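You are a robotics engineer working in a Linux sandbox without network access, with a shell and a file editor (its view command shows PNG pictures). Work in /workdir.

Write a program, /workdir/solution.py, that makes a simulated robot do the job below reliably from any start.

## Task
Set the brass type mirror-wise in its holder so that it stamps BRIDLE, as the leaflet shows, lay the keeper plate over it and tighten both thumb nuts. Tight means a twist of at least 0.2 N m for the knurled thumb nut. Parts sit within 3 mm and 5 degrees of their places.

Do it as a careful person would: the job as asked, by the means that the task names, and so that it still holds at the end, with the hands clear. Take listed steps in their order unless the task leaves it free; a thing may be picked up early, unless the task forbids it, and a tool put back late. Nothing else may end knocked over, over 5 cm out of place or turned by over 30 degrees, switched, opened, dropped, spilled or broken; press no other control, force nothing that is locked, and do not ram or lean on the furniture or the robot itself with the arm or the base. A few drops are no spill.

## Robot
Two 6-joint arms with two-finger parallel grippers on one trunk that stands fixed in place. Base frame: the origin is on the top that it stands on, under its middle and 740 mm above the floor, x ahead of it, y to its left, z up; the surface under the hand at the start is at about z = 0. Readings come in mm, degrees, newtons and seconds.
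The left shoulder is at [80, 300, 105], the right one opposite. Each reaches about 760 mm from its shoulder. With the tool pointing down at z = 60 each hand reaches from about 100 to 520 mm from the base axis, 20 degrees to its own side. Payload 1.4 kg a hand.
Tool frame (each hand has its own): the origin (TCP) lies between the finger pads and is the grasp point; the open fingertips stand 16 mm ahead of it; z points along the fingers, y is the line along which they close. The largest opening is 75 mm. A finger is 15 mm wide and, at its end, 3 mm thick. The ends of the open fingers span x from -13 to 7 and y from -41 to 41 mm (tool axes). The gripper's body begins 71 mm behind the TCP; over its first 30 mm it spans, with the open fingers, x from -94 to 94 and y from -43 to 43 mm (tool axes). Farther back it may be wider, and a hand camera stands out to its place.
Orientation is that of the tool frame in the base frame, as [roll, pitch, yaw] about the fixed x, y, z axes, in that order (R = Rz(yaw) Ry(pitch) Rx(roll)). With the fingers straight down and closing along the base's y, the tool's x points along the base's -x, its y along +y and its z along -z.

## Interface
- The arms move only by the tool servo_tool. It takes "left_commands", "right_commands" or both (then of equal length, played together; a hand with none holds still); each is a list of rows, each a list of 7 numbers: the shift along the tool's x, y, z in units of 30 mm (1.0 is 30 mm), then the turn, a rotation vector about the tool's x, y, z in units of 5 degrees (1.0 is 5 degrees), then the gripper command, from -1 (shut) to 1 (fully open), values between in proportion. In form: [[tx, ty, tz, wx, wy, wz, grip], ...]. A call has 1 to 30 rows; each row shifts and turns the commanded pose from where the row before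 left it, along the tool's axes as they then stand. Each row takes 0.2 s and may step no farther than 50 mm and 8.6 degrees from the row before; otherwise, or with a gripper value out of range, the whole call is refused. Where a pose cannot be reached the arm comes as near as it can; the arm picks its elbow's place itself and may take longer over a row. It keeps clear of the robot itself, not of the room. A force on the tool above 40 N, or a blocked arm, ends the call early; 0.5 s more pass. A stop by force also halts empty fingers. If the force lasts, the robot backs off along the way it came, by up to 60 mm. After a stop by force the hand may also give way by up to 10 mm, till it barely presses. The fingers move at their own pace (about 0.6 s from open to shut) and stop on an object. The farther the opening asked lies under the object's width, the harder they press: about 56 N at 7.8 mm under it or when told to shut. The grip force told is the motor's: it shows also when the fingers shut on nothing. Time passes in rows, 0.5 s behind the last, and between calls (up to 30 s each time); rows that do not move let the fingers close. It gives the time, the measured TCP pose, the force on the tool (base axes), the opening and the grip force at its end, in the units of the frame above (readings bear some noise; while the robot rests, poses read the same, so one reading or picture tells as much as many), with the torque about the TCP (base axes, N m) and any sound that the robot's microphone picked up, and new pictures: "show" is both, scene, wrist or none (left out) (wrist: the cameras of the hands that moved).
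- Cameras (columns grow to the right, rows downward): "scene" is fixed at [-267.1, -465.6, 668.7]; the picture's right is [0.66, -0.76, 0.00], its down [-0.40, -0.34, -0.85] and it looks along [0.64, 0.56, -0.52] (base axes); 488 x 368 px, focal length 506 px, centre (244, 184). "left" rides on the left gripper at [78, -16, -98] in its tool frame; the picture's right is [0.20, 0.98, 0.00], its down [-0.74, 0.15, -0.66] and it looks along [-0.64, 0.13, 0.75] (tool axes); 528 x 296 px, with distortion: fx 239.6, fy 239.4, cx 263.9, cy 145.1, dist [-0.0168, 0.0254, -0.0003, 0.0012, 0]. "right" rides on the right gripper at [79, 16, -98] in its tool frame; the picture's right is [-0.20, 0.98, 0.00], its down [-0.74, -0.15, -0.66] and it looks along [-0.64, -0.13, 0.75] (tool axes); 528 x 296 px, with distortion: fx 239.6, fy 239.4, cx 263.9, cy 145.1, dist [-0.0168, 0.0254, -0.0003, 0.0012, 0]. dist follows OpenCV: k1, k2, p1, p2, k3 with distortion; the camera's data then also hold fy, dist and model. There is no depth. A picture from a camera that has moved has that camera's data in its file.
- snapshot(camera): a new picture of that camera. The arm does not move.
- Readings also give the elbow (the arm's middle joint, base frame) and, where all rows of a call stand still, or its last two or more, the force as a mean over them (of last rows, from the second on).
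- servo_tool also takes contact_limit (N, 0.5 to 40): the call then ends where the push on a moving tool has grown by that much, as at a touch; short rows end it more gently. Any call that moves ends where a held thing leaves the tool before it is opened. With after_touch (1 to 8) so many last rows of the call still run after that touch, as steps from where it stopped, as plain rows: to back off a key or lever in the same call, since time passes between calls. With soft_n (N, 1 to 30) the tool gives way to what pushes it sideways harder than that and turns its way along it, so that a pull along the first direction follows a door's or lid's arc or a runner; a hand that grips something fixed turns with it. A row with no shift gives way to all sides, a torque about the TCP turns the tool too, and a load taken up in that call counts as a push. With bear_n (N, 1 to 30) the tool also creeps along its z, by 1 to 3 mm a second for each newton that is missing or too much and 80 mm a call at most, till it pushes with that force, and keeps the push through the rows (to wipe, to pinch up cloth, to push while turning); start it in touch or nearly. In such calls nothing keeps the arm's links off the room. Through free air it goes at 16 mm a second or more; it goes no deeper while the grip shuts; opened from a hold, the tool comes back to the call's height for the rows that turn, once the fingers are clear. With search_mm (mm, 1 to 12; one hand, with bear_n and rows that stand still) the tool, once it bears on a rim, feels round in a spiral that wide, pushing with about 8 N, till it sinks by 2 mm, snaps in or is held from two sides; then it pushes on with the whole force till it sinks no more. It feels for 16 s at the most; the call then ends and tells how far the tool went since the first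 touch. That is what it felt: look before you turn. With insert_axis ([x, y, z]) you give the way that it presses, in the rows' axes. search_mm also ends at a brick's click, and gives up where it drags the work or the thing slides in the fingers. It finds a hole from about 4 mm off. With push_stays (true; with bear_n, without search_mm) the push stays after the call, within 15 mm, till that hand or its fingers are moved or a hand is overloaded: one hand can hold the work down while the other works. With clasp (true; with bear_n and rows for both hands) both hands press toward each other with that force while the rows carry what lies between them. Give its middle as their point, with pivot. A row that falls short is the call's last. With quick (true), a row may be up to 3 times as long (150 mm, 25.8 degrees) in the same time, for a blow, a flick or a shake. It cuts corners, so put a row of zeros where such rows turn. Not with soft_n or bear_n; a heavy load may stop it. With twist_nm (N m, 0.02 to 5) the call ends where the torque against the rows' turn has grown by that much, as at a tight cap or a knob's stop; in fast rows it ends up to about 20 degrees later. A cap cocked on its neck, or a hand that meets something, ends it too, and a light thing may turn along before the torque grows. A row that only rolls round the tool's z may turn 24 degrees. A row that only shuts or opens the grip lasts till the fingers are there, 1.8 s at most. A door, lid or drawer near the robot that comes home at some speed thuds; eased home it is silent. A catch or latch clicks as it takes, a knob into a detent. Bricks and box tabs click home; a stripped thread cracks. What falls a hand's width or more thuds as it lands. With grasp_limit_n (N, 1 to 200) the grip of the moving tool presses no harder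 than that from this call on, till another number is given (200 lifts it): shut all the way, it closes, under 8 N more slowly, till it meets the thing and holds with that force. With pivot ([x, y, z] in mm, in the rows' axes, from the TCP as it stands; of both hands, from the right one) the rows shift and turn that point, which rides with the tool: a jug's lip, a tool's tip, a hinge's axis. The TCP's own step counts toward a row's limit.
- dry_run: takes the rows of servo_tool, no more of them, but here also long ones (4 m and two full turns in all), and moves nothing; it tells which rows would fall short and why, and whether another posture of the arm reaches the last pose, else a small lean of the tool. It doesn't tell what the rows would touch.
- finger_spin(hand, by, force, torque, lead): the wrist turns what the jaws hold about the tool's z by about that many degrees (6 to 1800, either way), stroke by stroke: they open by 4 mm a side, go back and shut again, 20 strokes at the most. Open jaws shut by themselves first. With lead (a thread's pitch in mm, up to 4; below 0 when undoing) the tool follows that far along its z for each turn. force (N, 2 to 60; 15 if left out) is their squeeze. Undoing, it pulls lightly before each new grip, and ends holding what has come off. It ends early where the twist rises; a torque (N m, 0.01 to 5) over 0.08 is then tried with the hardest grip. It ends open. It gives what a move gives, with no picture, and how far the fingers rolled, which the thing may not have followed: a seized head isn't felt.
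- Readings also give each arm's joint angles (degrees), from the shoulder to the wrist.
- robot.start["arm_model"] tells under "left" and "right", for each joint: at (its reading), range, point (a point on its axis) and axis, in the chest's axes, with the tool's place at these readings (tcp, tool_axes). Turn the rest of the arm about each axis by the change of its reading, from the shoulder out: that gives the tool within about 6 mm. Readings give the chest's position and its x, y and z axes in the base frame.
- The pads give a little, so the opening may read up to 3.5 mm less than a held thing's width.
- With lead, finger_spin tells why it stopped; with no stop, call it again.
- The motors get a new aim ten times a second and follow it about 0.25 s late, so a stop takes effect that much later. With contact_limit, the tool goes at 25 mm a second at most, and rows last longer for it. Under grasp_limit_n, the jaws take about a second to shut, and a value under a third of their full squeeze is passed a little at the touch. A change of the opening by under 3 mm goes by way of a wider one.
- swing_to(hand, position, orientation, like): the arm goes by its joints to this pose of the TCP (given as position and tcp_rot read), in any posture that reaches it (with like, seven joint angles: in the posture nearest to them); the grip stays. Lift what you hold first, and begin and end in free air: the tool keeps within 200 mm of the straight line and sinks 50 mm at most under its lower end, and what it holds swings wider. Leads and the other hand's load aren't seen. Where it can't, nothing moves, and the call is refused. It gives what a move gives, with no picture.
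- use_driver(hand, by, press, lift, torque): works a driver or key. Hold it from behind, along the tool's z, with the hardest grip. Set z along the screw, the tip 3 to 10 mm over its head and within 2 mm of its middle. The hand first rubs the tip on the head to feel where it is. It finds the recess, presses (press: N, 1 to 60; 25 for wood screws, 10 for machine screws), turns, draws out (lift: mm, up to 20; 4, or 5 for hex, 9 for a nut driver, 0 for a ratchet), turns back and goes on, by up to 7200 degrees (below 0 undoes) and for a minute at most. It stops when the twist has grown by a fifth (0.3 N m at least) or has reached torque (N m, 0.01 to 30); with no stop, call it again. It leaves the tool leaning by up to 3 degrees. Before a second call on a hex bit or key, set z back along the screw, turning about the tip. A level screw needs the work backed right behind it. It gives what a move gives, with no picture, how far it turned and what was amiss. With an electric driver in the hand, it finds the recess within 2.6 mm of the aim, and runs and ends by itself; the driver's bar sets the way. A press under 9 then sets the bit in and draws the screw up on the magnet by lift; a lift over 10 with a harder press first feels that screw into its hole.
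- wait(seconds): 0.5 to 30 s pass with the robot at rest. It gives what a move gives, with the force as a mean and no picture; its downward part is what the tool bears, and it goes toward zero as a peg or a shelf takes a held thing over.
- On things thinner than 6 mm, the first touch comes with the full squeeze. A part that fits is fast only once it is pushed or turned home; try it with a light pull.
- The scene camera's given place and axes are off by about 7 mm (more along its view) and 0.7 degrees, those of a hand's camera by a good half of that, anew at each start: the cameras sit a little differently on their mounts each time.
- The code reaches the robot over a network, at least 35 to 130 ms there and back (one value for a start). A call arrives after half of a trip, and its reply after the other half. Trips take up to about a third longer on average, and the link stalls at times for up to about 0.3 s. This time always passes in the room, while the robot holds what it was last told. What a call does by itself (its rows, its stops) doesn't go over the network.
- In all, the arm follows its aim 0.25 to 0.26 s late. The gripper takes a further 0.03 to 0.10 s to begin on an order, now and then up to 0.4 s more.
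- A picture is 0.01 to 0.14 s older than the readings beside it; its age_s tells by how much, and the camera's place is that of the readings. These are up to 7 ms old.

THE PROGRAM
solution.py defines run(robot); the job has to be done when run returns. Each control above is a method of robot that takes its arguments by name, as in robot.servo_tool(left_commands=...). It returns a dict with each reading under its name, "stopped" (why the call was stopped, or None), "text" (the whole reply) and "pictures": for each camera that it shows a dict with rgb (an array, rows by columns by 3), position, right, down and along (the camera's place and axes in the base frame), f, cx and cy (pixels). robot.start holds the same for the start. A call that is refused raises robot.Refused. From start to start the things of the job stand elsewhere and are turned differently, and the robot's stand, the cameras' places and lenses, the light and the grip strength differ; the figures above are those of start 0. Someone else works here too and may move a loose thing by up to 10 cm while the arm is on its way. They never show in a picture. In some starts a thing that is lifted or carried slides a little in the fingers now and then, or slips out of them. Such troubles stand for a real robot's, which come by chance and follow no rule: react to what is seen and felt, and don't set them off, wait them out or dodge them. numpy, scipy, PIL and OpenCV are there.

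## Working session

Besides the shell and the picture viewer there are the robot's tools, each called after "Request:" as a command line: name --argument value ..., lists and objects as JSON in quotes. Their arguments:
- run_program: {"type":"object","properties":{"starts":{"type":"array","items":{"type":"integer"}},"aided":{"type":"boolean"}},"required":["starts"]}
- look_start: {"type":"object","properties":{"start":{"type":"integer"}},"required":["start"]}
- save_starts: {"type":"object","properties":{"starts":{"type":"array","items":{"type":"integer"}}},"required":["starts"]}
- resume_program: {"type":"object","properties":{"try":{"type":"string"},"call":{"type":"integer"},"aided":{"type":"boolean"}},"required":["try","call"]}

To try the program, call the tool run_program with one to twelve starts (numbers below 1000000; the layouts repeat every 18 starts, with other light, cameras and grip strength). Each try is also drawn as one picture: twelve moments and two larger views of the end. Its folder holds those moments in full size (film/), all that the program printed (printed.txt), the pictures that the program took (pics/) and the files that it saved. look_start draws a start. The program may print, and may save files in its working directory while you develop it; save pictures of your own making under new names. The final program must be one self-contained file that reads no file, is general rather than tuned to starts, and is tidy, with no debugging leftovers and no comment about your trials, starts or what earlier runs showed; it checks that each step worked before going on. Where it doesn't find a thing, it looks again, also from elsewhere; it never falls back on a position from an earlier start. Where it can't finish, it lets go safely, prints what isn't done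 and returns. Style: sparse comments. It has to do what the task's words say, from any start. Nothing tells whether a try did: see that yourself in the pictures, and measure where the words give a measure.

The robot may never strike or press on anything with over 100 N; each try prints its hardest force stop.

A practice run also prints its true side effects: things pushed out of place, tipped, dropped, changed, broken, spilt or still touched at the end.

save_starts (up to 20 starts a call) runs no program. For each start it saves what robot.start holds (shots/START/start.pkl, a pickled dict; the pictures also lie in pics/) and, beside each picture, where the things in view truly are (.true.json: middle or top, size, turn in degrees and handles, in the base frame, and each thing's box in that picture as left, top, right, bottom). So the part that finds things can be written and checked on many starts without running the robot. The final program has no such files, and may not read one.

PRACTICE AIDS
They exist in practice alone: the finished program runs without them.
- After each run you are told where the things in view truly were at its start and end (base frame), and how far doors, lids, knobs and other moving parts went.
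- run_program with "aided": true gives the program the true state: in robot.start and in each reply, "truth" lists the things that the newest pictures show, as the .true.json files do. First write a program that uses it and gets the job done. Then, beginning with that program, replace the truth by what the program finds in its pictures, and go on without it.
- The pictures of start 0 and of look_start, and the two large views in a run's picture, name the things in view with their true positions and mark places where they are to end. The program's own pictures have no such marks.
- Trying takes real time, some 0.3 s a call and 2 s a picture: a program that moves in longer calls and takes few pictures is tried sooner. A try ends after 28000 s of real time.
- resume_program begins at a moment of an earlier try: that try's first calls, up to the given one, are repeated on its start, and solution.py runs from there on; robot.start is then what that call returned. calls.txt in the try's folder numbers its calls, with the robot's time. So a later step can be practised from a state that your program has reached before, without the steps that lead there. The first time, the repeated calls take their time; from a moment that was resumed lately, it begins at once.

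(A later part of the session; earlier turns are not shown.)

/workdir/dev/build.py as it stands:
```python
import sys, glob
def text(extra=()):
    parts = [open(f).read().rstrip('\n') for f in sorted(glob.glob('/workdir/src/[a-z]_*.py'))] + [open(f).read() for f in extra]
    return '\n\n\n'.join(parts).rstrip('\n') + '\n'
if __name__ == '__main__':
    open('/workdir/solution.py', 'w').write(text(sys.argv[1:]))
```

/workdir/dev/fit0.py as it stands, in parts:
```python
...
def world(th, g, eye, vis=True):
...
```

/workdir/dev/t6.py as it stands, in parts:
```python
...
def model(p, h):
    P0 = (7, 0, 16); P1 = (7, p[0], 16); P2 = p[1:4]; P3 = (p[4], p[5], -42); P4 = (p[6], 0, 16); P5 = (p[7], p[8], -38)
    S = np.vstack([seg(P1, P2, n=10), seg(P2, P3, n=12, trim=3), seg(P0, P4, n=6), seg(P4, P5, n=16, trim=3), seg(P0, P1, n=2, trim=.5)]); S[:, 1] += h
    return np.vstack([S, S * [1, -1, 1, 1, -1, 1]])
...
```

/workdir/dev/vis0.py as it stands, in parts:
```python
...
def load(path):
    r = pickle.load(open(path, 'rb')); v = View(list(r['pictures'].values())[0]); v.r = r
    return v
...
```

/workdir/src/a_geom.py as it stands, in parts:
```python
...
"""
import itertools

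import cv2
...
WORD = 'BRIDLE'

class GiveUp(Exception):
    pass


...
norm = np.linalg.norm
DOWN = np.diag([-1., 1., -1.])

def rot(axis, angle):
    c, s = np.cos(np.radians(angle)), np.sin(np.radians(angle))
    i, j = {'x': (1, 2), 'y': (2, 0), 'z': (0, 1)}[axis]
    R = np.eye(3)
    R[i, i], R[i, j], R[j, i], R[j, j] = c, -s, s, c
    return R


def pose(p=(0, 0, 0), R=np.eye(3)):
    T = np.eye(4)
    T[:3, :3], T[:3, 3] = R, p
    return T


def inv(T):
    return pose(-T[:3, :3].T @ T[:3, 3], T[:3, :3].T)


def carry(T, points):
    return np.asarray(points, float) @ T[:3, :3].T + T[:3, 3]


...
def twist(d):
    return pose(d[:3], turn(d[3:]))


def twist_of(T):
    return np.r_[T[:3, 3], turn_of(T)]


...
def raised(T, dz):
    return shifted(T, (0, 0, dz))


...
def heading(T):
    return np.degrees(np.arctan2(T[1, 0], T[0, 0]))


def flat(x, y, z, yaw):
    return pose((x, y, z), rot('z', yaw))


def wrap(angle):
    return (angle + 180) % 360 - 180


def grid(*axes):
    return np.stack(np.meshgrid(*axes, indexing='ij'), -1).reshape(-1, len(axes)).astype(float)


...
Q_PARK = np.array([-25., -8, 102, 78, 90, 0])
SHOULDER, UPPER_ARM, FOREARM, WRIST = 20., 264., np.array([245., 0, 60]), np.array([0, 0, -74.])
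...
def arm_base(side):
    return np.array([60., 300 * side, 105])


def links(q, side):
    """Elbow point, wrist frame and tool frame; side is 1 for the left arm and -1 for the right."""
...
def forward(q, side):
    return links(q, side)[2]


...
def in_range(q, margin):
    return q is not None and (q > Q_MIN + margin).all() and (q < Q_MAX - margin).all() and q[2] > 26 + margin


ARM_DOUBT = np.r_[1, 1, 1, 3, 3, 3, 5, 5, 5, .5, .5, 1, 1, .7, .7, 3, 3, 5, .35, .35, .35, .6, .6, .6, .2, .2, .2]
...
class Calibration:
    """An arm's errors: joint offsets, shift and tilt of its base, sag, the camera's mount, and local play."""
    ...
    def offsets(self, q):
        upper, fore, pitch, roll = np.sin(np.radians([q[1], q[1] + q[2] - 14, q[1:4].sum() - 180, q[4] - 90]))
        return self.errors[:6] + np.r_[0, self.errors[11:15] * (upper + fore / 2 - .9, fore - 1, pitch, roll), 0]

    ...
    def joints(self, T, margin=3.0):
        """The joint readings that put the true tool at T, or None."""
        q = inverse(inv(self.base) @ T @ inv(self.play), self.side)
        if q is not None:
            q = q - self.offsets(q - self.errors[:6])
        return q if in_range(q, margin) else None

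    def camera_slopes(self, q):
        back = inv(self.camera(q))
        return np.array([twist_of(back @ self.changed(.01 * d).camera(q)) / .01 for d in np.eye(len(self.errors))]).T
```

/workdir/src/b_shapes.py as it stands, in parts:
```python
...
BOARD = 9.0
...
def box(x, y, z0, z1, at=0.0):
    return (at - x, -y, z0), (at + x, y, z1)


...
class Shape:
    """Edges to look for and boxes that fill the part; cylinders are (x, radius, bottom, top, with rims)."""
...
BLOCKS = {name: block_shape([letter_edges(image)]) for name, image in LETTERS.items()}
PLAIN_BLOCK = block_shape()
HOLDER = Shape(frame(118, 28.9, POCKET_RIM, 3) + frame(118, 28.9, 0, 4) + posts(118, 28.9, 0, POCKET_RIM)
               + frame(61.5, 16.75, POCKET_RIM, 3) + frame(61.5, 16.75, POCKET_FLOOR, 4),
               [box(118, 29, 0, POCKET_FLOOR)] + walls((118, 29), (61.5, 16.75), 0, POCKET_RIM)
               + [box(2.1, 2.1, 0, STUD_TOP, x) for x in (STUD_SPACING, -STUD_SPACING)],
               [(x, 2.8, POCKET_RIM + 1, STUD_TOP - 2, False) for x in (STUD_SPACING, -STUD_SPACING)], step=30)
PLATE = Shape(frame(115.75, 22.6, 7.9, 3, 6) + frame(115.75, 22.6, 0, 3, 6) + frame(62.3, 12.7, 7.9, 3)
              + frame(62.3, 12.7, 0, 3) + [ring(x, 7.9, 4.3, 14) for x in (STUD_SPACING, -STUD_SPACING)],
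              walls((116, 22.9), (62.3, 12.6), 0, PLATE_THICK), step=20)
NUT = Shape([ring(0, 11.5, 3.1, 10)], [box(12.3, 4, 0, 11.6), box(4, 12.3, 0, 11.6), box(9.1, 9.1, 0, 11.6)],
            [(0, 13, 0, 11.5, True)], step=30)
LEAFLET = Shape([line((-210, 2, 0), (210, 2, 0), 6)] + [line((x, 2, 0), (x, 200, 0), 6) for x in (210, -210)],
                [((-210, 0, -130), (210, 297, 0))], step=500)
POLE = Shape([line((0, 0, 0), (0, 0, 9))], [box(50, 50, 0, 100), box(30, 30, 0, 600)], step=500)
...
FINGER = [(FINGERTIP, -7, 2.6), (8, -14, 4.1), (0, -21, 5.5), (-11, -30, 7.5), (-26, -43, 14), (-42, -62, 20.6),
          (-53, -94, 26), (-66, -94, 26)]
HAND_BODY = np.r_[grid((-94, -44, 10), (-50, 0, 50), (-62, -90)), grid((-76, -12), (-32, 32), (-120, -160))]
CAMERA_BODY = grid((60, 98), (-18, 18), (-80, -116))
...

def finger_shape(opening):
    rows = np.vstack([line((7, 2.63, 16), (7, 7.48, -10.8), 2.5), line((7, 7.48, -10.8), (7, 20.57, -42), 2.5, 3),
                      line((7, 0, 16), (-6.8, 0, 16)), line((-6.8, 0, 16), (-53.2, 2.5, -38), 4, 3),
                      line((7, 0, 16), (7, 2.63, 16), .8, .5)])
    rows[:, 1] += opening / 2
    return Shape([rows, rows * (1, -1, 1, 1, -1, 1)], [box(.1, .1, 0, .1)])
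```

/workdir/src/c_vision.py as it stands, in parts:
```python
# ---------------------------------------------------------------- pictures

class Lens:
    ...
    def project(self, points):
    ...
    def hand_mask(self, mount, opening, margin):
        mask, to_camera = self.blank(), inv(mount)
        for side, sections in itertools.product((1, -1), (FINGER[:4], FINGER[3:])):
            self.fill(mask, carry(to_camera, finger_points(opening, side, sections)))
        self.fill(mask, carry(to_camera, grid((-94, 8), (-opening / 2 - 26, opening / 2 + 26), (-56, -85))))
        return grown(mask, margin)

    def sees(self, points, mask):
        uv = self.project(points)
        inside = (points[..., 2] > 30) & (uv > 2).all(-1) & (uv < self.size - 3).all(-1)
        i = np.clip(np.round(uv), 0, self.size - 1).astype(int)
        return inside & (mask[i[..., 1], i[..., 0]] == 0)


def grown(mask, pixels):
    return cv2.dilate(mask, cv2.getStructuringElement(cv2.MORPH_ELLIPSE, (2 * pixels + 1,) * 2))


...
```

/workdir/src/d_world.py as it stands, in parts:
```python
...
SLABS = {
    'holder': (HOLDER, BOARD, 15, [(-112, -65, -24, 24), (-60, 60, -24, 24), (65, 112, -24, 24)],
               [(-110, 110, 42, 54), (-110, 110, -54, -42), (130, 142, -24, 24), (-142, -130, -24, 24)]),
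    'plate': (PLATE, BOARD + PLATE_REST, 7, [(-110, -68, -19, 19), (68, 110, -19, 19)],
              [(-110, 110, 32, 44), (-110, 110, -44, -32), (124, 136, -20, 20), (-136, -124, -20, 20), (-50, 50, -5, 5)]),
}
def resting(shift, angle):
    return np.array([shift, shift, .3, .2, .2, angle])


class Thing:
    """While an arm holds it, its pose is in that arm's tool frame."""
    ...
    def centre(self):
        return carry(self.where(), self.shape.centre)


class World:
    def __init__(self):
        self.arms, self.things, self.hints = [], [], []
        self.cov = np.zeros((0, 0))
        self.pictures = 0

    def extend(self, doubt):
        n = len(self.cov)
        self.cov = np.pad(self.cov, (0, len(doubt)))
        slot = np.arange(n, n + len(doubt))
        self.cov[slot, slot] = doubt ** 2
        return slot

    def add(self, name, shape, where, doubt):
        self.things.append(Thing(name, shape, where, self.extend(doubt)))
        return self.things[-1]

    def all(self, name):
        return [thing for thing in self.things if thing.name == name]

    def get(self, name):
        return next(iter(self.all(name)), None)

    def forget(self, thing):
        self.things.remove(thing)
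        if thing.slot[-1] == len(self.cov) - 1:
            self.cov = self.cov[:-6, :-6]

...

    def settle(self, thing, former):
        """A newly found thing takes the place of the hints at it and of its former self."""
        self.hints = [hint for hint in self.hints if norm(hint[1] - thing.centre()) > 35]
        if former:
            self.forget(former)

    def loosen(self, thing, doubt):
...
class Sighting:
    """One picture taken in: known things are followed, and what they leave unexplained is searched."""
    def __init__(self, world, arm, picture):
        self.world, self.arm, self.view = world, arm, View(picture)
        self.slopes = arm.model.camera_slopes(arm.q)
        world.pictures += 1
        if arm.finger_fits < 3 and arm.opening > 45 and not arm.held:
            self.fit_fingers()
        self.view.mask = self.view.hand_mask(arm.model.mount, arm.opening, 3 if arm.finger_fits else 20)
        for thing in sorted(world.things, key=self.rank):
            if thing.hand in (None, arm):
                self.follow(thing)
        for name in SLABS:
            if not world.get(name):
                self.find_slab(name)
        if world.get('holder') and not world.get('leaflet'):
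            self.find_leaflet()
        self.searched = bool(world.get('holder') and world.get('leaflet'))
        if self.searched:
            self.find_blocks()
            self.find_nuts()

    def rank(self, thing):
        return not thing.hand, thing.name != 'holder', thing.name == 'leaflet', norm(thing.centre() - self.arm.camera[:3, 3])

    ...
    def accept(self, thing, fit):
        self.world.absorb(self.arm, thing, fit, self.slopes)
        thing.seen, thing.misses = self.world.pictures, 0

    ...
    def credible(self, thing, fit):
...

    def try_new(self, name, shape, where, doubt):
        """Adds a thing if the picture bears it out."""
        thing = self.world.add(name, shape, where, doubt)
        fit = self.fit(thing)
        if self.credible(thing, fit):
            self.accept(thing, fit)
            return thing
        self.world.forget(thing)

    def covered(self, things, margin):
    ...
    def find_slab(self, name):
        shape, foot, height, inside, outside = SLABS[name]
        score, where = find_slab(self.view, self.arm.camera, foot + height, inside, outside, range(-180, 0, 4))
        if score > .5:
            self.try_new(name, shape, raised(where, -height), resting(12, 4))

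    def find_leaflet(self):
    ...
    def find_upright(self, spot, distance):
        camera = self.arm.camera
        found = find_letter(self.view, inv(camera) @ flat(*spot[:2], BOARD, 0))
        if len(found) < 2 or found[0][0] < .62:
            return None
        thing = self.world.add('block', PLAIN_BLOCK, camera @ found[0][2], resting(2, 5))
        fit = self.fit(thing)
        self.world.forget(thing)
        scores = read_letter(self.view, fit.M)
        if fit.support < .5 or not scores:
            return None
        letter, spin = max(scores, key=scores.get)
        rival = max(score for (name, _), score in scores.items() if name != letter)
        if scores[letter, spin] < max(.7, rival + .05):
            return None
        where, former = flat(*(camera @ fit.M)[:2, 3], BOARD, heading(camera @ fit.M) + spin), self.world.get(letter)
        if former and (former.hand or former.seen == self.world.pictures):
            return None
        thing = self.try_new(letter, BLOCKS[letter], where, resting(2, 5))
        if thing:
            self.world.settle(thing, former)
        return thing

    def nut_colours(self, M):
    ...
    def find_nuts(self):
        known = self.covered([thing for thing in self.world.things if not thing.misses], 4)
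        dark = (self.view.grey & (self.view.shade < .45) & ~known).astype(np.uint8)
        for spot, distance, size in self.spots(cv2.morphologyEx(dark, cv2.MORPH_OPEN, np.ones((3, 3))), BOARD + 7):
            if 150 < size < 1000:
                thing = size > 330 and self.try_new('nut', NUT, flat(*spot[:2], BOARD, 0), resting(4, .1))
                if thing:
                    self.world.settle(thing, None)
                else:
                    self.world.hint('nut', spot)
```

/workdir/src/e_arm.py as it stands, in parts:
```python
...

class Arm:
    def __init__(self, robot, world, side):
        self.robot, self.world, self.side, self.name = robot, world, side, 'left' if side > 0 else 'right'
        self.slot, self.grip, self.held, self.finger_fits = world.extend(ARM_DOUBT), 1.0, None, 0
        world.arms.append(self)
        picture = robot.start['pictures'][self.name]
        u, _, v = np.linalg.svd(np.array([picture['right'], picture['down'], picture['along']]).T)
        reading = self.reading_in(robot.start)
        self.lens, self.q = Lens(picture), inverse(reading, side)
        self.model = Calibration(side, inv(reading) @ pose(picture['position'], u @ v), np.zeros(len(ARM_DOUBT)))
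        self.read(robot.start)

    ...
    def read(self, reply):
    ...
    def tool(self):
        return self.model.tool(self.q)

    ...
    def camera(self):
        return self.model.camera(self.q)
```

View /tmp/m.png

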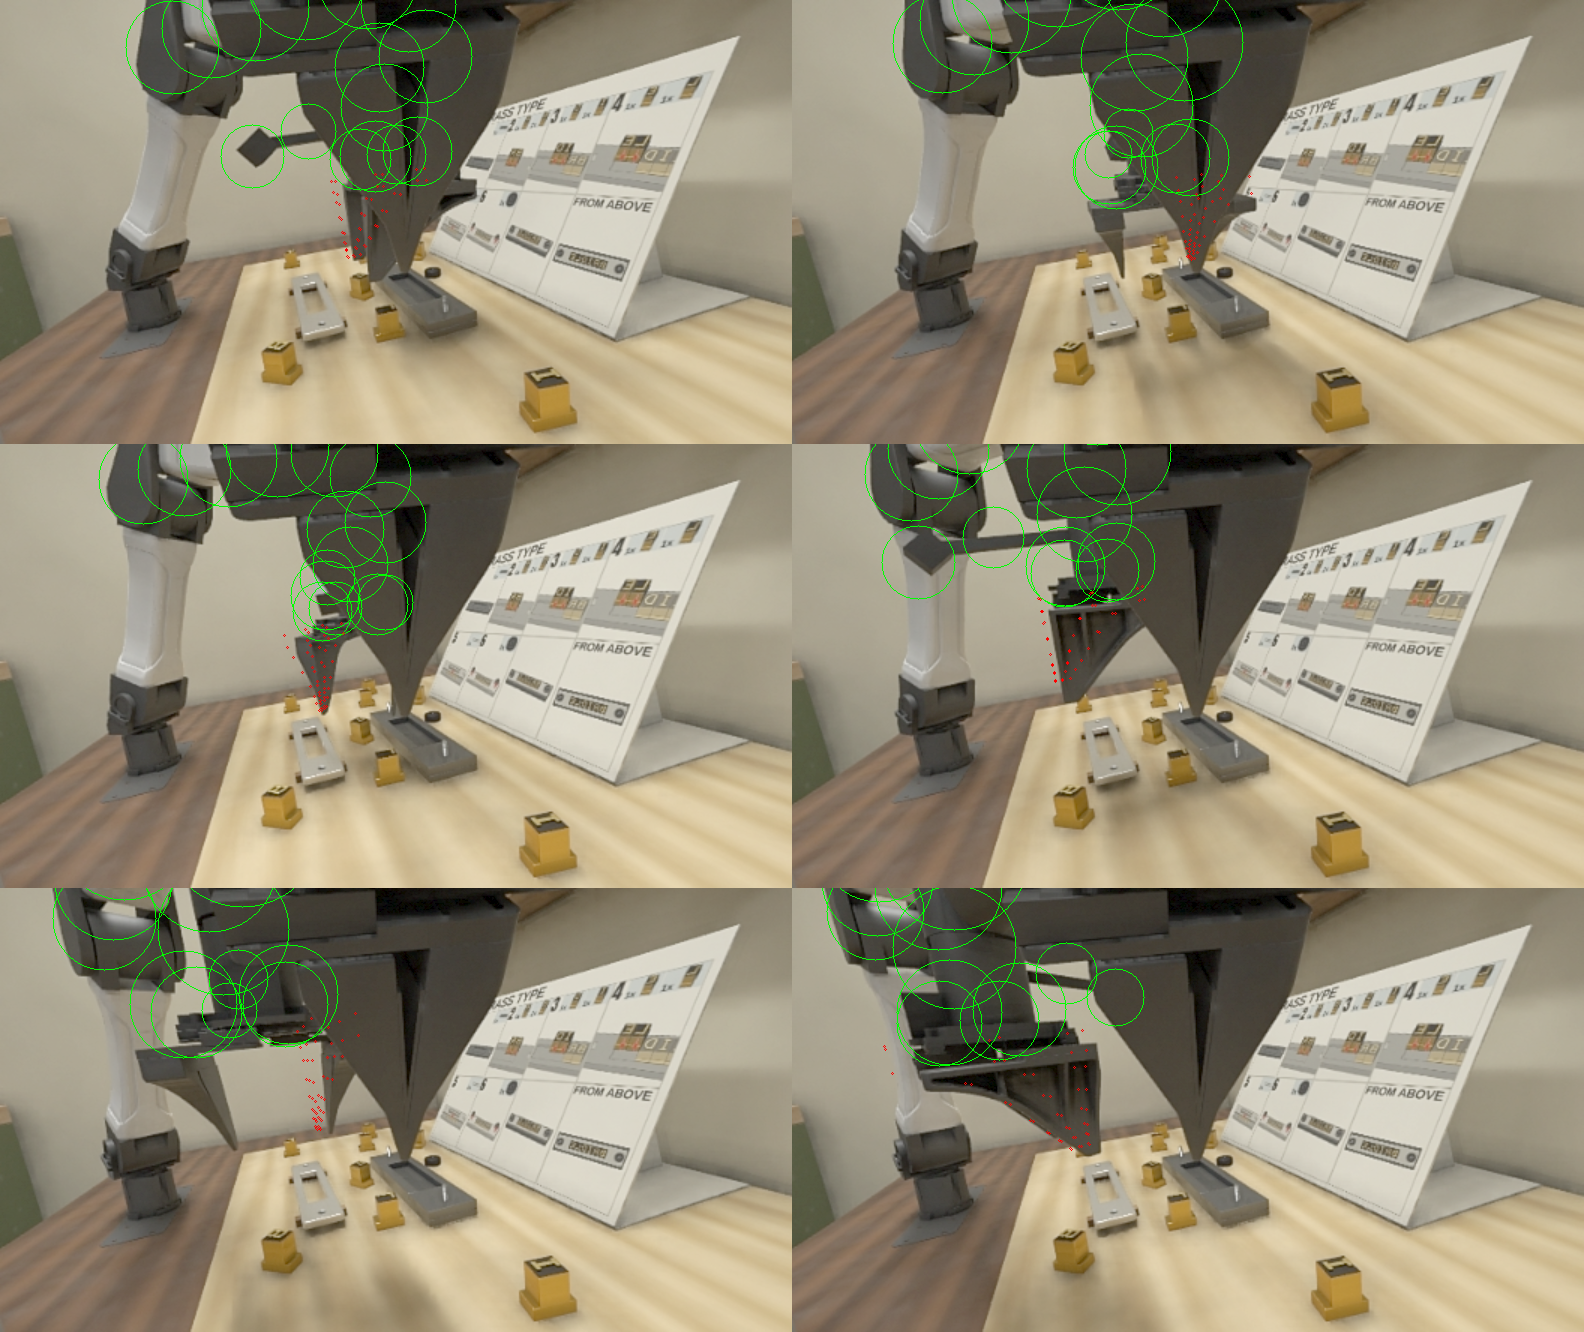

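```bash
cd /workdir; python3 - <<'EOF'
s=open('src/a_geom.py').read()
s=s.replace("import itertools\n","import functools\nimport itertools\n")
s=s.replace('''class GiveUp(Exception):
    pass
''','''class Setback(Exception):
    """A step did not work; the job takes stock and goes on."""
''')
s=s.replace("DOWN = np.diag([-1., 1., -1.])","UP, DOWN = np.array([0, 0, 1.]), np.diag([-1., 1., -1.])")
open('src/a_geom.py','w').write(s)
s=open('src/b_shapes.py').read()
old=s[s.index("HAND_BODY ="):s.index("def finger_shape")]
new='''

def finger_points(opening, side, sections):
    return np.array([(x, side * (opening / 2 + y), z) for z, back, thick in sections
                     for x in np.linspace(back, 7, 2 + int((7 - back) // (6 if z > -20 else 20))) for y in (0, thick)])


@functools.lru_cache(None)
def hand_points(opening):
    z, back, thick = np.array(FINGER[::-1]).T
    sections = [(h, np.interp(h, z, back), np.interp(h, z, thick)) for h in (*range(16, -21, -4), -30, -42, -53)]
    return np.vstack([finger_points(opening, side, sections) for side in (1, -1)])


def arm_balls(q, side):
    """Balls (centre, radius) round the forearm, the wrist, the hand's body and its camera."""
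    elbow, wrist, T = links(q, side)
    hand = [(-44, 0, -130), *grid((-64, -20), (-30, 30), (-85,)), (80, -16 * side, -98), (30, 0, -115)]
    return np.c_[np.r_[np.linspace(elbow, carry(wrist, -WRIST), 5)[:-1] + (0, 0, 20),
                       carry(wrist, [(0, 0, 0), (45, 0, 0), (35, 0, 45), -WRIST]), carry(T, hand)],
                 (55,) * 4 + (44,) * 4 + (42, 33, 33, 33, 33, 28, 25)]


'''
s=s.replace(old,new)
open('src/b_shapes.py','w').write(s)
s=open('src/c_vision.py').read()
s=s.replace("(-opening / 2 - 26, opening / 2 + 26), (-56, -85))","(-60, 60), (-69, -85))")
s=s.replace('''    def sees(self, points, mask):
        uv = self.project(points)
        inside = (points[..., 2] > 30) & (uv > 2).all(-1) & (uv < self.size - 3).all(-1)''','''    def sees(self, points, mask, border=2):
        uv = self.project(points)
        inside = (points[..., 2] > 30) & (uv > border).all(-1) & (uv < self.size - 1 - border).all(-1)''')
open('src/c_vision.py','w').write(s)

s=open('src/d_world.py').read()
s=s.replace('''        for name in SLABS:
            if not world.get(name):
                self.find_slab(name)
        if world.get('holder') and not world.get('leaflet'):
            self.find_leaflet()
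''','''        for name in SLABS:
            if not world.sure(name):
                self.find_slab(name)
        if world.get('holder') and not world.sure('leaflet'):
            self.find_leaflet()
''')
s=s.replace('''    def forget(self''','''    def sure(self, name):
        return [thing for thing in self.all(name) if not thing.misses]

    def forget(self''')
s=s.replace('''    def settle(self, thing, former):
        """A newly found thing takes the place of the hints at it and of its former self."""
        self.hints = [hint for hint in self.hints if norm(hint[1] - thing.centre()) > 35]
        if former:
            self.forget(former)
''','''    def adopt(self, thing):
        """A newly found thing takes the place of the hints at it and of its former self."""
        self.hints = [(kind, spot) for kind, spot in self.hints if kind != thing.name and not thing.small
                      or thing.shape.distance(carry(inv(thing.pose), [spot]))[0] > 20]
        alike = self.all(thing.name)
        if len(alike) > (2 if thing.name == 'nut' else 1):
            self.forget(max(alike[:-1], key=lambda other: (other.misses, -other.seen)))
''')
s=s.replace('''        self.hints = [(kind, spot) for kind, spot in self.hints if kind != thing.name and not thing.small
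                      or thing.shape.distance(carry(inv(thing.pose), [spot]))[0] > 20]
''','''        self.hints = [hint for hint in self.hints if thing.shape.distance(carry(inv(thing.pose), [hint[1]]))[0] > 18]
''')
s=s.replace('''    def try_new(self, name, shape, where, doubt):
        """Adds a thing if the picture bears it out."""
        thing = self.world.add(name, shape, where, doubt)
        fit = self.fit(thing)
        if self.credible(thing, fit):
            self.accept(thing, fit)
            return thing
''','''    def try_new(self, name, shape, where, doubt):
        """Adds a thing if the picture bears it out."""
        thing = self.world.add(name, shape, where, doubt)
        fit = self.fit(thing)
        if fit.support > .58 and self.credible(thing, fit):
            self.accept(thing, fit)
            self.world.adopt(thing)
            return thing
''')
s=s.replace('''        if score > .5:
            self.try_new(name, shape, raised(where, -height), resting(12, 4))
''','''        if score > .72 and self.try_new(name, shape, raised(where, -height), resting(12, 4)):
            return
        if score > self.world.glimpses.get(name, (.45,))[0]:
            self.world.glimpses[name] = score, where
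''')
s=s.replace("self.arms, self.things, self.hints = [], [], []","self.arms, self.things, self.hints, self.glimpses = [], [], [], {}")
s=s.replace('''        thing = self.try_new(letter, BLOCKS[letter], where, resting(2, 5))
        if thing:
            self.world.settle(thing, former)
        return thing
''','''        return self.try_new(letter, BLOCKS[letter], where, resting(2, 5))
''')
s=s.replace('''            if 150 < size < 1000:
                thing = size > 330 and self.try_new('nut', NUT, flat(*spot[:2], BOARD, 0), resting(4, .1))
                if thing:
                    self.world.settle(thing, None)
                else:
                    self.world.hint('nut', spot)
''','''            if 150 < size < 1000 and len(self.world.sure('nut')) < 2:
                if size < 330 or not self.try_new('nut', NUT, flat(*spot[:2], BOARD, 0), resting(4, .1)):
                    self.world.hint('nut', spot)
''')
open('src/d_world.py','w').write(s)
EOF
cat >> src/e_arm.py <<'EOF'

    def where(self, points):
        return carry(self.tool, points)

    # ---- room to move

    def outline(self, T, opening, load):
        points = hand_points(round(opening))
        return carry(T, np.r_[points, carry(load.pose, load.shape.points)] if load else points)

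    def lowest(self, T):
        return self.outline(T, self.opening, self.held)[:, 2].min()

    def clearance(self, q, opening, load=None, skip=()):
        """Least distance, up to 20, of the fingers and their load from everything known; the arm's bulk counts wider."""
        fine, balls = self.outline(self.model.tool(q), opening, load), self.balls(q)
        points, radii = np.r_[fine, balls[:, :3]], np.r_[np.zeros(len(fine)), balls[:, 3] + 5]
        other = next(arm for arm in self.world.arms if arm is not self)
        far = np.r_[other.balls(other.q), [(*other.tool[:3, 3], 60)]]
        gaps = [20, (balls[:, 2] - balls[:, 3]).min() - BOARD - 5, (SIDE_WALL - np.abs(points[:, 1]) - radii).min(),
                (norm(balls[:, None, :3] - far[:, :3], axis=2) - balls[:, 3:] - far[:, 3]).min() - 30,
                (POLE.distance(points[::-1][:len(balls) + 40]) - radii[::-1][:len(balls) + 40]).min() - 10]
        if not self.world.get('leaflet'):
            gaps.append((UNSEEN_BEYOND - points[:, 0] - radii).min())
        low = points[:, 2] - radii < 85
        obstacles = [(thing.shape, thing.pose) for thing in self.world.things if not thing.hand and thing not in skip]
        obstacles += [(UNKNOWN, flat(*spot[:2], 0, 0)) for _, spot in self.world.hints]
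        for shape, where in obstacles:
            near = low & (norm(points - where[:3, 3], axis=1) - radii < norm(shape.hi) + 20) | (shape is LEAFLET)
            if near.any():
                gaps.append((shape.distance(carry(inv(where), points[near])) - radii[near]).min() - 6 * (shape is LEAFLET))
        return min(gaps)

    def balls(self, q):
        balls = arm_balls(q + self.model.offsets(q), self.side)
        return np.c_[carry(self.model.base, balls[:, :3]), balls[:, 3]]

    def route(self, goal):
        """Joint steps to the goal, bowed upward or aside as far as it takes to pass over everything."""
        floor = min(TRAVEL_HEIGHT - 6, self.lowest(self.tool) - 1, self.lowest(self.model.tool(goal)) - 1)
        room = min(6, *(self.clearance(q, self.opening, self.held) - 1 for q in (self.q, goal)))
        bows = [(0, -lift, fold, 0, 0, 0) for lift, fold in ((0, 0), (3, 0), (6, 0), (10, 4), (18, 14), (28, 26))]
        for bow in bows + list(RANDOM.normal((0, -15, 10, 0, 0, 0), (15, 12, 15, 15, 15, 5), (25, 6))):
            s = np.linspace(0, 1, 3 + int(np.abs(goal - self.q).max() / 5))[1:, None]
            path = self.q + s * (goal - self.q) + np.sin(np.pi * s) * bow
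            if all(in_range(q, 1) and self.lowest(self.model.tool(q)) > floor for q in path[:-1]):
                if all(self.clearance(q, self.opening, self.held) > room for q in path[:-1]):
                    return path
        return None

    # ---- moving

    def play(self, poses, rest=0, **options):
        """Leads the hand through poses, as the readings have them, from where it is. Tells why it was stopped."""
        steps = [twist_of(inv(a) @ b) for a, b in zip([self.reading, *poses], poses)] + [np.zeros(6)] * rest
        rows = [[*map(float, step / (30, 30, 30, 5, 5, 5)), float(self.grip)] for step in steps]
        for first in range(0, len(rows), 30):
            last = first + 30 >= len(rows)
            wanted = {name: value for name, value in options.items() if last or name != 'show'}
            self.reply = self.robot.servo_tool(**{self.name + '_commands': rows[first:first + 30]}, **wanted)
            for arm in self.world.arms:
                arm.read(self.reply)
            if self.reply['stopped']:
                return self.reply['stopped']
        return None

    def poses_along(self, path, stride=36.0, swing=7.0):
        """Poses at even steps along a path of joints."""
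        path = np.r_[[self.q], path]
        poses = [forward(q, self.side) for q in path]
        steps = np.array([twist_of(inv(a) @ b) for a, b in zip(poses, poses[1:])])
        length = np.r_[0, np.cumsum(np.maximum(norm(steps[:, :3], axis=1) / stride, norm(steps[:, 3:], axis=1) / swing) + 1e-6)]
        marks = np.linspace(0, length[-1], 1 + int(np.ceil(length[-1])))[1:]
        return [forward(q, self.side) for q in np.array([np.interp(marks, length, joint) for joint in path.T]).T]

    def travel(self, goal):
        self.rise()
        for _ in range(3):
            path = self.route(goal)
            if path is None:
                raise Setback(f'the {self.name} arm has no free way')
            if self.play(self.poses_along(path), 1):
                raise Setback(f'the {self.name} arm was stopped: {self.reply["stopped"]}')
            if np.abs(self.q - goal).max() < 5:
                return

    def line(self, T, stride):
        """Read poses that lead the true tool straight to T."""
        q = self.model.joints(T, 0.5)
        if q is None:
            raise Setback(f'the {self.name} arm cannot reach')
        d = twist_of(inv(self.reading) @ forward(q, self.side))
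        n = int(np.ceil(max(norm(d[:3]) / stride, norm(d[3:]) / 5, 1e-3)))
        return [self.reading @ twist(d * (i + 1) / n) for i in range(n)]

    def move(self, T, stride=20.0, **options):
        return self.play(self.line(T, stride), **options)

    def rise(self):
        for _ in range(4):
            missing = TRAVEL_HEIGHT - self.lowest(self.tool)
            if missing < 4:
                return
            for lift in (missing + 2, missing / 2):
                if self.model.joints(raised(self.tool, lift), 1) is not None:
                    self.move(raised(self.tool, lift))
                    break
            else:
                self.play(self.poses_along([self.q - (0, min(missing / 6 + 1, 8), 0, 0, 0, 0)], 15))

    def set_opening(self, opening, rest=3, **options):
        self.grip = np.clip(opening / 37.5 - 1, -1, 1)
        return self.play([], rest, **options)

    def park(self):
        if np.abs(self.q - Q_PARK).max() > 8:
            self.travel(Q_PARK)

    # ---- looking

    def look(self):
        self.play([], 1, show='wrist')
        return Sighting(self.world, self, self.reply['pictures'][self.name])

    def in_sight(self, camera, points, mask, reach, facing=UP):
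        away = camera[:3, 3] - points
        distance = norm(away, axis=1)
        return self.lens.sees(carry(inv(camera), points), mask, 18) & (distance < reach) & (away @ facing > .58 * distance)

    def viewpoint(self, points, reach, facing=UP):
        """Joints from which the camera sees the most of these points, with the number seen."""
        mask, found = self.lens.hand_mask(self.model.mount, self.opening, 16), []
        for target in points[RANDOM.integers(len(points), size=700)]:
            azimuth = np.degrees(np.arctan2(*(target - arm_base(self.side))[1::-1]))
            lean, roll, spin, across, up, far = RANDOM.uniform((-15, -35, -110, -.6, -.45, .55), (40, 35, 110, .6, .1, .95))
            R = rot('z', azimuth) @ rot('y', -lean) @ rot('x', roll) @ rot('z', spin) @ DOWN
            ray = np.array([across, up, 1])
            T = pose(target - R @ carry(self.model.mount, ray / norm(ray) * far * reach), R)
            q = self.model.joints(T, 5)
            if q is not None and self.lowest(T) > TRAVEL_HEIGHT + (25 if self.doubt() > 4 else 0):
                seen = self.in_sight(T @ self.model.mount, points, mask, reach, facing).sum()
                found.append((seen * (1 - np.abs(q - self.q).max() / 900), seen, q))
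        for _, seen, q in sorted(found, key=lambda entry: -entry[0])[:60]:
            if seen and self.clearance(q, self.opening, self.held) > 10:
                return seen, q
        return 0, None

    def doubt(self):
        """The uncertainty of the hand's height."""
        slope = (self.camera[:3, :3] @ self.model.camera_slopes(self.q)[:3])[2]
        return np.sqrt(slope @ self.world.cov[np.ix_(self.slot, self.slot)] @ slope)
EOF
python3 - <<'EOF'
s=open('/workdir/src/e_arm.py').read()
s=s.replace('''class Arm:''','''TRAVEL_HEIGHT, SIDE_WALL, UNSEEN_BEYOND = 62.0, 690.0, 530.0
UNKNOWN = Shape([line((0, 0, 0), (0, 0, 9))], [box(20, 20, 0, 44)])
RANDOM = np.random.default_rng(1)


class Arm:''')
s=s.replace("self.lowest(T) > TRAVEL_HEIGHT + (25 if self.doubt() > 4 else 0)","self.lowest(T) > TRAVEL_HEIGHT + (0 if self.sightings > 2 else 25)")
s=s[:s.index("\n    def doubt(self)")]
s=s.replace("self.slot, self.grip, self.held, self.finger_fits = world.extend(ARM_DOUBT), 1.0, None, 0","self.slot, self.grip, self.held = world.extend(ARM_DOUBT), 1.0, None\n        self.finger_fits = self.sightings = 0")
open('/workdir/src/e_arm.py','w').write(s)
s=open('/workdir/src/d_world.py').read()
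s=s.replace('''            self.find_nuts()

    def rank''','''            self.find_nuts()
        arm.sightings += any(thing.seen == world.pictures for thing in world.things)

    def rank''')
open('/workdir/src/d_world.py','w').write(s)
EOF
cat > src/f_job.py <<'EOF'
# ---------------------------------------------------------------- the job

class Job:
    def __init__(self, robot):
        self.world = World()
        self.left, self.right = self.arms = [Arm(robot, self.world, side) for side in (1, -1)]
        self.cells = grid(np.arange(120, 590, 25), np.arange(-340, 600, 25), (BOARD + 15,))
        self.unseen = np.ones(len(self.cells), bool)
        for arm in self.arms:
            Sighting(self.world, arm, robot.start['pictures'][arm.name])

    def use(self, arm):
        for other in self.arms:
            if other is not arm:
                other.park()
        return arm

    # ---- finding things

    def look_at(self, points, reach, facing=UP, arms=None):
        """Takes a picture of as many of the points as one arm can see."""
        arms = arms or self.arms
        options = [(*arm.viewpoint(points, reach, facing), arm) for arm in arms]
        seen, q, arm = max(options, key=lambda option: option[0] * (1 + .3 * (np.abs(option[2].q - Q_PARK).max() > 8)))
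        if not seen:
            return None
        self.use(arm).travel(q)
        sighting = arm.look()
        if sighting.searched:
            self.unseen &= ~arm.in_sight(arm.camera, self.cells, grown(sighting.view.mask, 12), 350)
        return sighting

    def find_slab(self, name, guess):
        for attempt in range(10):
            if self.world.sure(name):
                return
            wander = flat(*RANDOM.normal(0, 15 * attempt, 2), 0, 0)
            _, where = self.world.glimpses.pop(name, (0, wander @ guess))
            self.look_at(carry(where, grid(np.linspace(-140, 140, 9), (-50, 0, 50), (0,))), 380)
        raise Setback(f'the {name} was not found')

    def find_leaflet(self):
        for attempt in range(8):
            if self.world.sure('leaflet'):
                return
            end = self.world.get('holder').pose @ flat(210 if attempt % 2 else -210, 0, 0, 0)
            self.look_at(carry(end, grid(np.linspace(-120, 120, 7), (100, 140, 200), (0,))), 430, arms=self.arms)
        raise Setback('the leaflet was not found')

    def missing(self):
        return [letter for letter in WORD if not self.world.sure(letter)] + ['nut'] * (2 - len(self.world.sure('nut')))

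    def survey(self):
        for arm in self.arms:
            arm.set_opening(0)
        self.find_slab('holder', flat(400, 100, BOARD, -90))
        self.find_leaflet()
        leaflet = self.world.get('leaflet').pose
        self.unseen &= (LEAFLET.distance(carry(inv(leaflet), self.cells)) > 15)
        for _ in range(14):
            if self.unseen.sum() < 8 or not self.missing() and self.world.sure('plate'):
                break
            self.look_at(self.cells[self.unseen], 340)
        self.find_slab('plate', flat(280, 150, BOARD, -90))
        for _ in range(8):
            if not self.world.hints:
                break
            hint = self.world.hints[0]
            self.look_at(hint[1] + grid((-18, 18), (-18, 18), (-12, 18)), 260)
            self.world.hints = [other for other in self.world.hints if other is not hint]


def run(robot):
    Job(robot).survey()
EOF
cat > dev/wrap.py <<'EOF'
# ---- development wrapper
import pickle, time, sys, os, traceback
np.set_printoptions(precision=2, suppress=True, linewidth=200)
def tname(t):
    n = t['name']
    return n.split()[2].upper() if 'letter' in n else 'nut' if 'nut' in n else 'plate' if 'plate' in n else 'holder' if 'holder' in n else 'leaflet' if 'leaflet' in n else None
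class Recorder:
    def __init__(s, robot):
        s.robot, s.start, s.Refused, s.n, s.truth = robot, robot.start, robot.Refused, 0, {}
        s.f = open('log.pkl', 'wb'); s.keep('start', {}, robot.start); s.t0 = time.time(); s.inside = 0
    def keep(s, name, kw, r):
        pickle.dump((name, kw, dict(r)), s.f); s.f.flush()
        if r.get('pictures'): s.fresh = r.get('truth') or []
    def __getattr__(s, name):
        def call(**kw):
            t = time.time(); r = getattr(s.robot, name)(**kw); s.inside += time.time() - t; s.n += 1; s.keep(name, kw, r)
            if r.get('stopped'): print(f'   [{s.n}] stopped:', r['stopped'])
            return r
        return call
def truth_errors(world, truth, arm):
    out = []
    for th in world.things:
        if th.misses: out.append(th.name + '!' * th.misses)
        if th.seen != world.pictures: continue
        c = [t for t in truth if tname(t) == th.name]; W = th.where()
        if th.name == 'leaflet' or not c: out.append(f'{th.name}@{W[0,3]:.0f},{W[1,3]:.0f},{heading(W):.0f}'); continue
        P = carry(W, th.shape.centre)
        t = min(c, key=lambda t: norm(np.array(t['centre'][:2]) - P[:2])); d = P - t['centre']
        a = 0 if th.name == 'nut' else wrap(heading(W) - t['yaw'])
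        if th.name in 'IH' or not th.small: a = wrap(2 * a) / 2
        out.append(f"{th.name}{'*' if th.hand else ''} {d[0]:.1f},{d[1]:.1f},{d[2]:.1f},{a:.0f}")
    return ' | '.join(out) + (f' hints {[(k, s[:2].round().tolist()) for k, s in world.hints]}' if world.hints else '')
REC = None
_init = Sighting.__init__
def _logged(self, world, arm, picture):
    pickle.dump((REC.n, dump_world(world), arm.name, picture, REC.fresh), REC.g); REC.g.flush()
    t = time.time(); _init(self, world, arm, picture)
    print(f'  [{REC.n}] pic {world.pictures} {arm.name[0]} {time.time() - t:.1f}s', truth_errors(world, REC.fresh, arm))
Sighting.__init__ = _logged
SHAPES = dict(BLOCKS, holder=HOLDER, plate=PLATE, nut=NUT, leaflet=LEAFLET, block=PLAIN_BLOCK)
def dump_world(w):
    plain = lambda o, drop: {k: v for k, v in vars(o).items() if k not in drop}
    return pickle.dumps(dict(world=plain(w, ('arms', 'things')),
        arms=[dict(plain(a, ('robot', 'world', 'lens', 'model', 'held', 'reply')), lens=vars(a.lens), model=(a.side, a.model.drawn_mount, a.model.errors)) for a in w.arms],
        things=[dict(plain(t, ('shape', 'hand')), hand=t.hand and w.arms.index(t.hand)) for t in w.things]))
def load_world(data, robot=None):
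    d = pickle.loads(data); w = World(); vars(w).update(d['world'])
    for a in d['arms']:
        arm = Arm.__new__(Arm); vars(arm).update(a, robot=robot, world=w, held=None); arm.lens = Lens.__new__(Lens); vars(arm.lens).update(a['lens']); arm.model = Calibration(*a['model']); w.arms.append(arm)
    for t in d['things']:
        th = Thing(t['name'], SHAPES[t['name']], t['pose'], t['slot']); vars(th).update(t); th.hand = None if t['hand'] is None else w.arms[t['hand']]
        if th.hand: th.hand.held = th
        w.things.append(th)
    return w
def checkpoint(job, label=''):
    state = {k: v for k, v in vars(job).items() if k not in ('world', 'arms', 'left', 'right')}
    pickle.dump((dump_world(job.world), state), open(f'cp{REC.n}.pkl', 'wb')); print(f'== checkpoint {REC.n} {label}')
def restore(path, robot):
    data, state = pickle.load(open(path, 'rb')); job = Job.__new__(Job); vars(job).update(state)
    job.world = load_world(data, robot); job.left, job.right = job.arms = job.world.arms
    for a in job.arms: a.read(robot.start)
    return job
def begin(robot):
    global REC
    REC = Recorder(robot); REC.g = open('sight.pkl', 'wb'); REC.fresh = robot.start.get('truth') or []
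    return REC
def finish():
    print(f'calls {REC.n} real {time.time() - REC.t0:.0f}s of which robot {REC.inside:.0f}s')
EOF
cat > dev/x1.py <<'EOF'
def run(robot):
    robot = begin(robot)
    try:
        job = Job(robot); job.survey(); checkpoint(job)
        print('missing', job.missing(), 'unseen', job.unseen.sum())
        for a in job.arms: print(a.name, a.model.errors)
        for t in job.world.things: print(t.name, t.pose[:3, 3].round(1), round(heading(t.pose), 1), end='; ')
    except Exception: traceback.print_exc(file=sys.stdout)
    finish()
EOF
python3 dev/build.py dev/wrap.py dev/x1.py; python3 -c "import solution"
```

```text
(no output)
```

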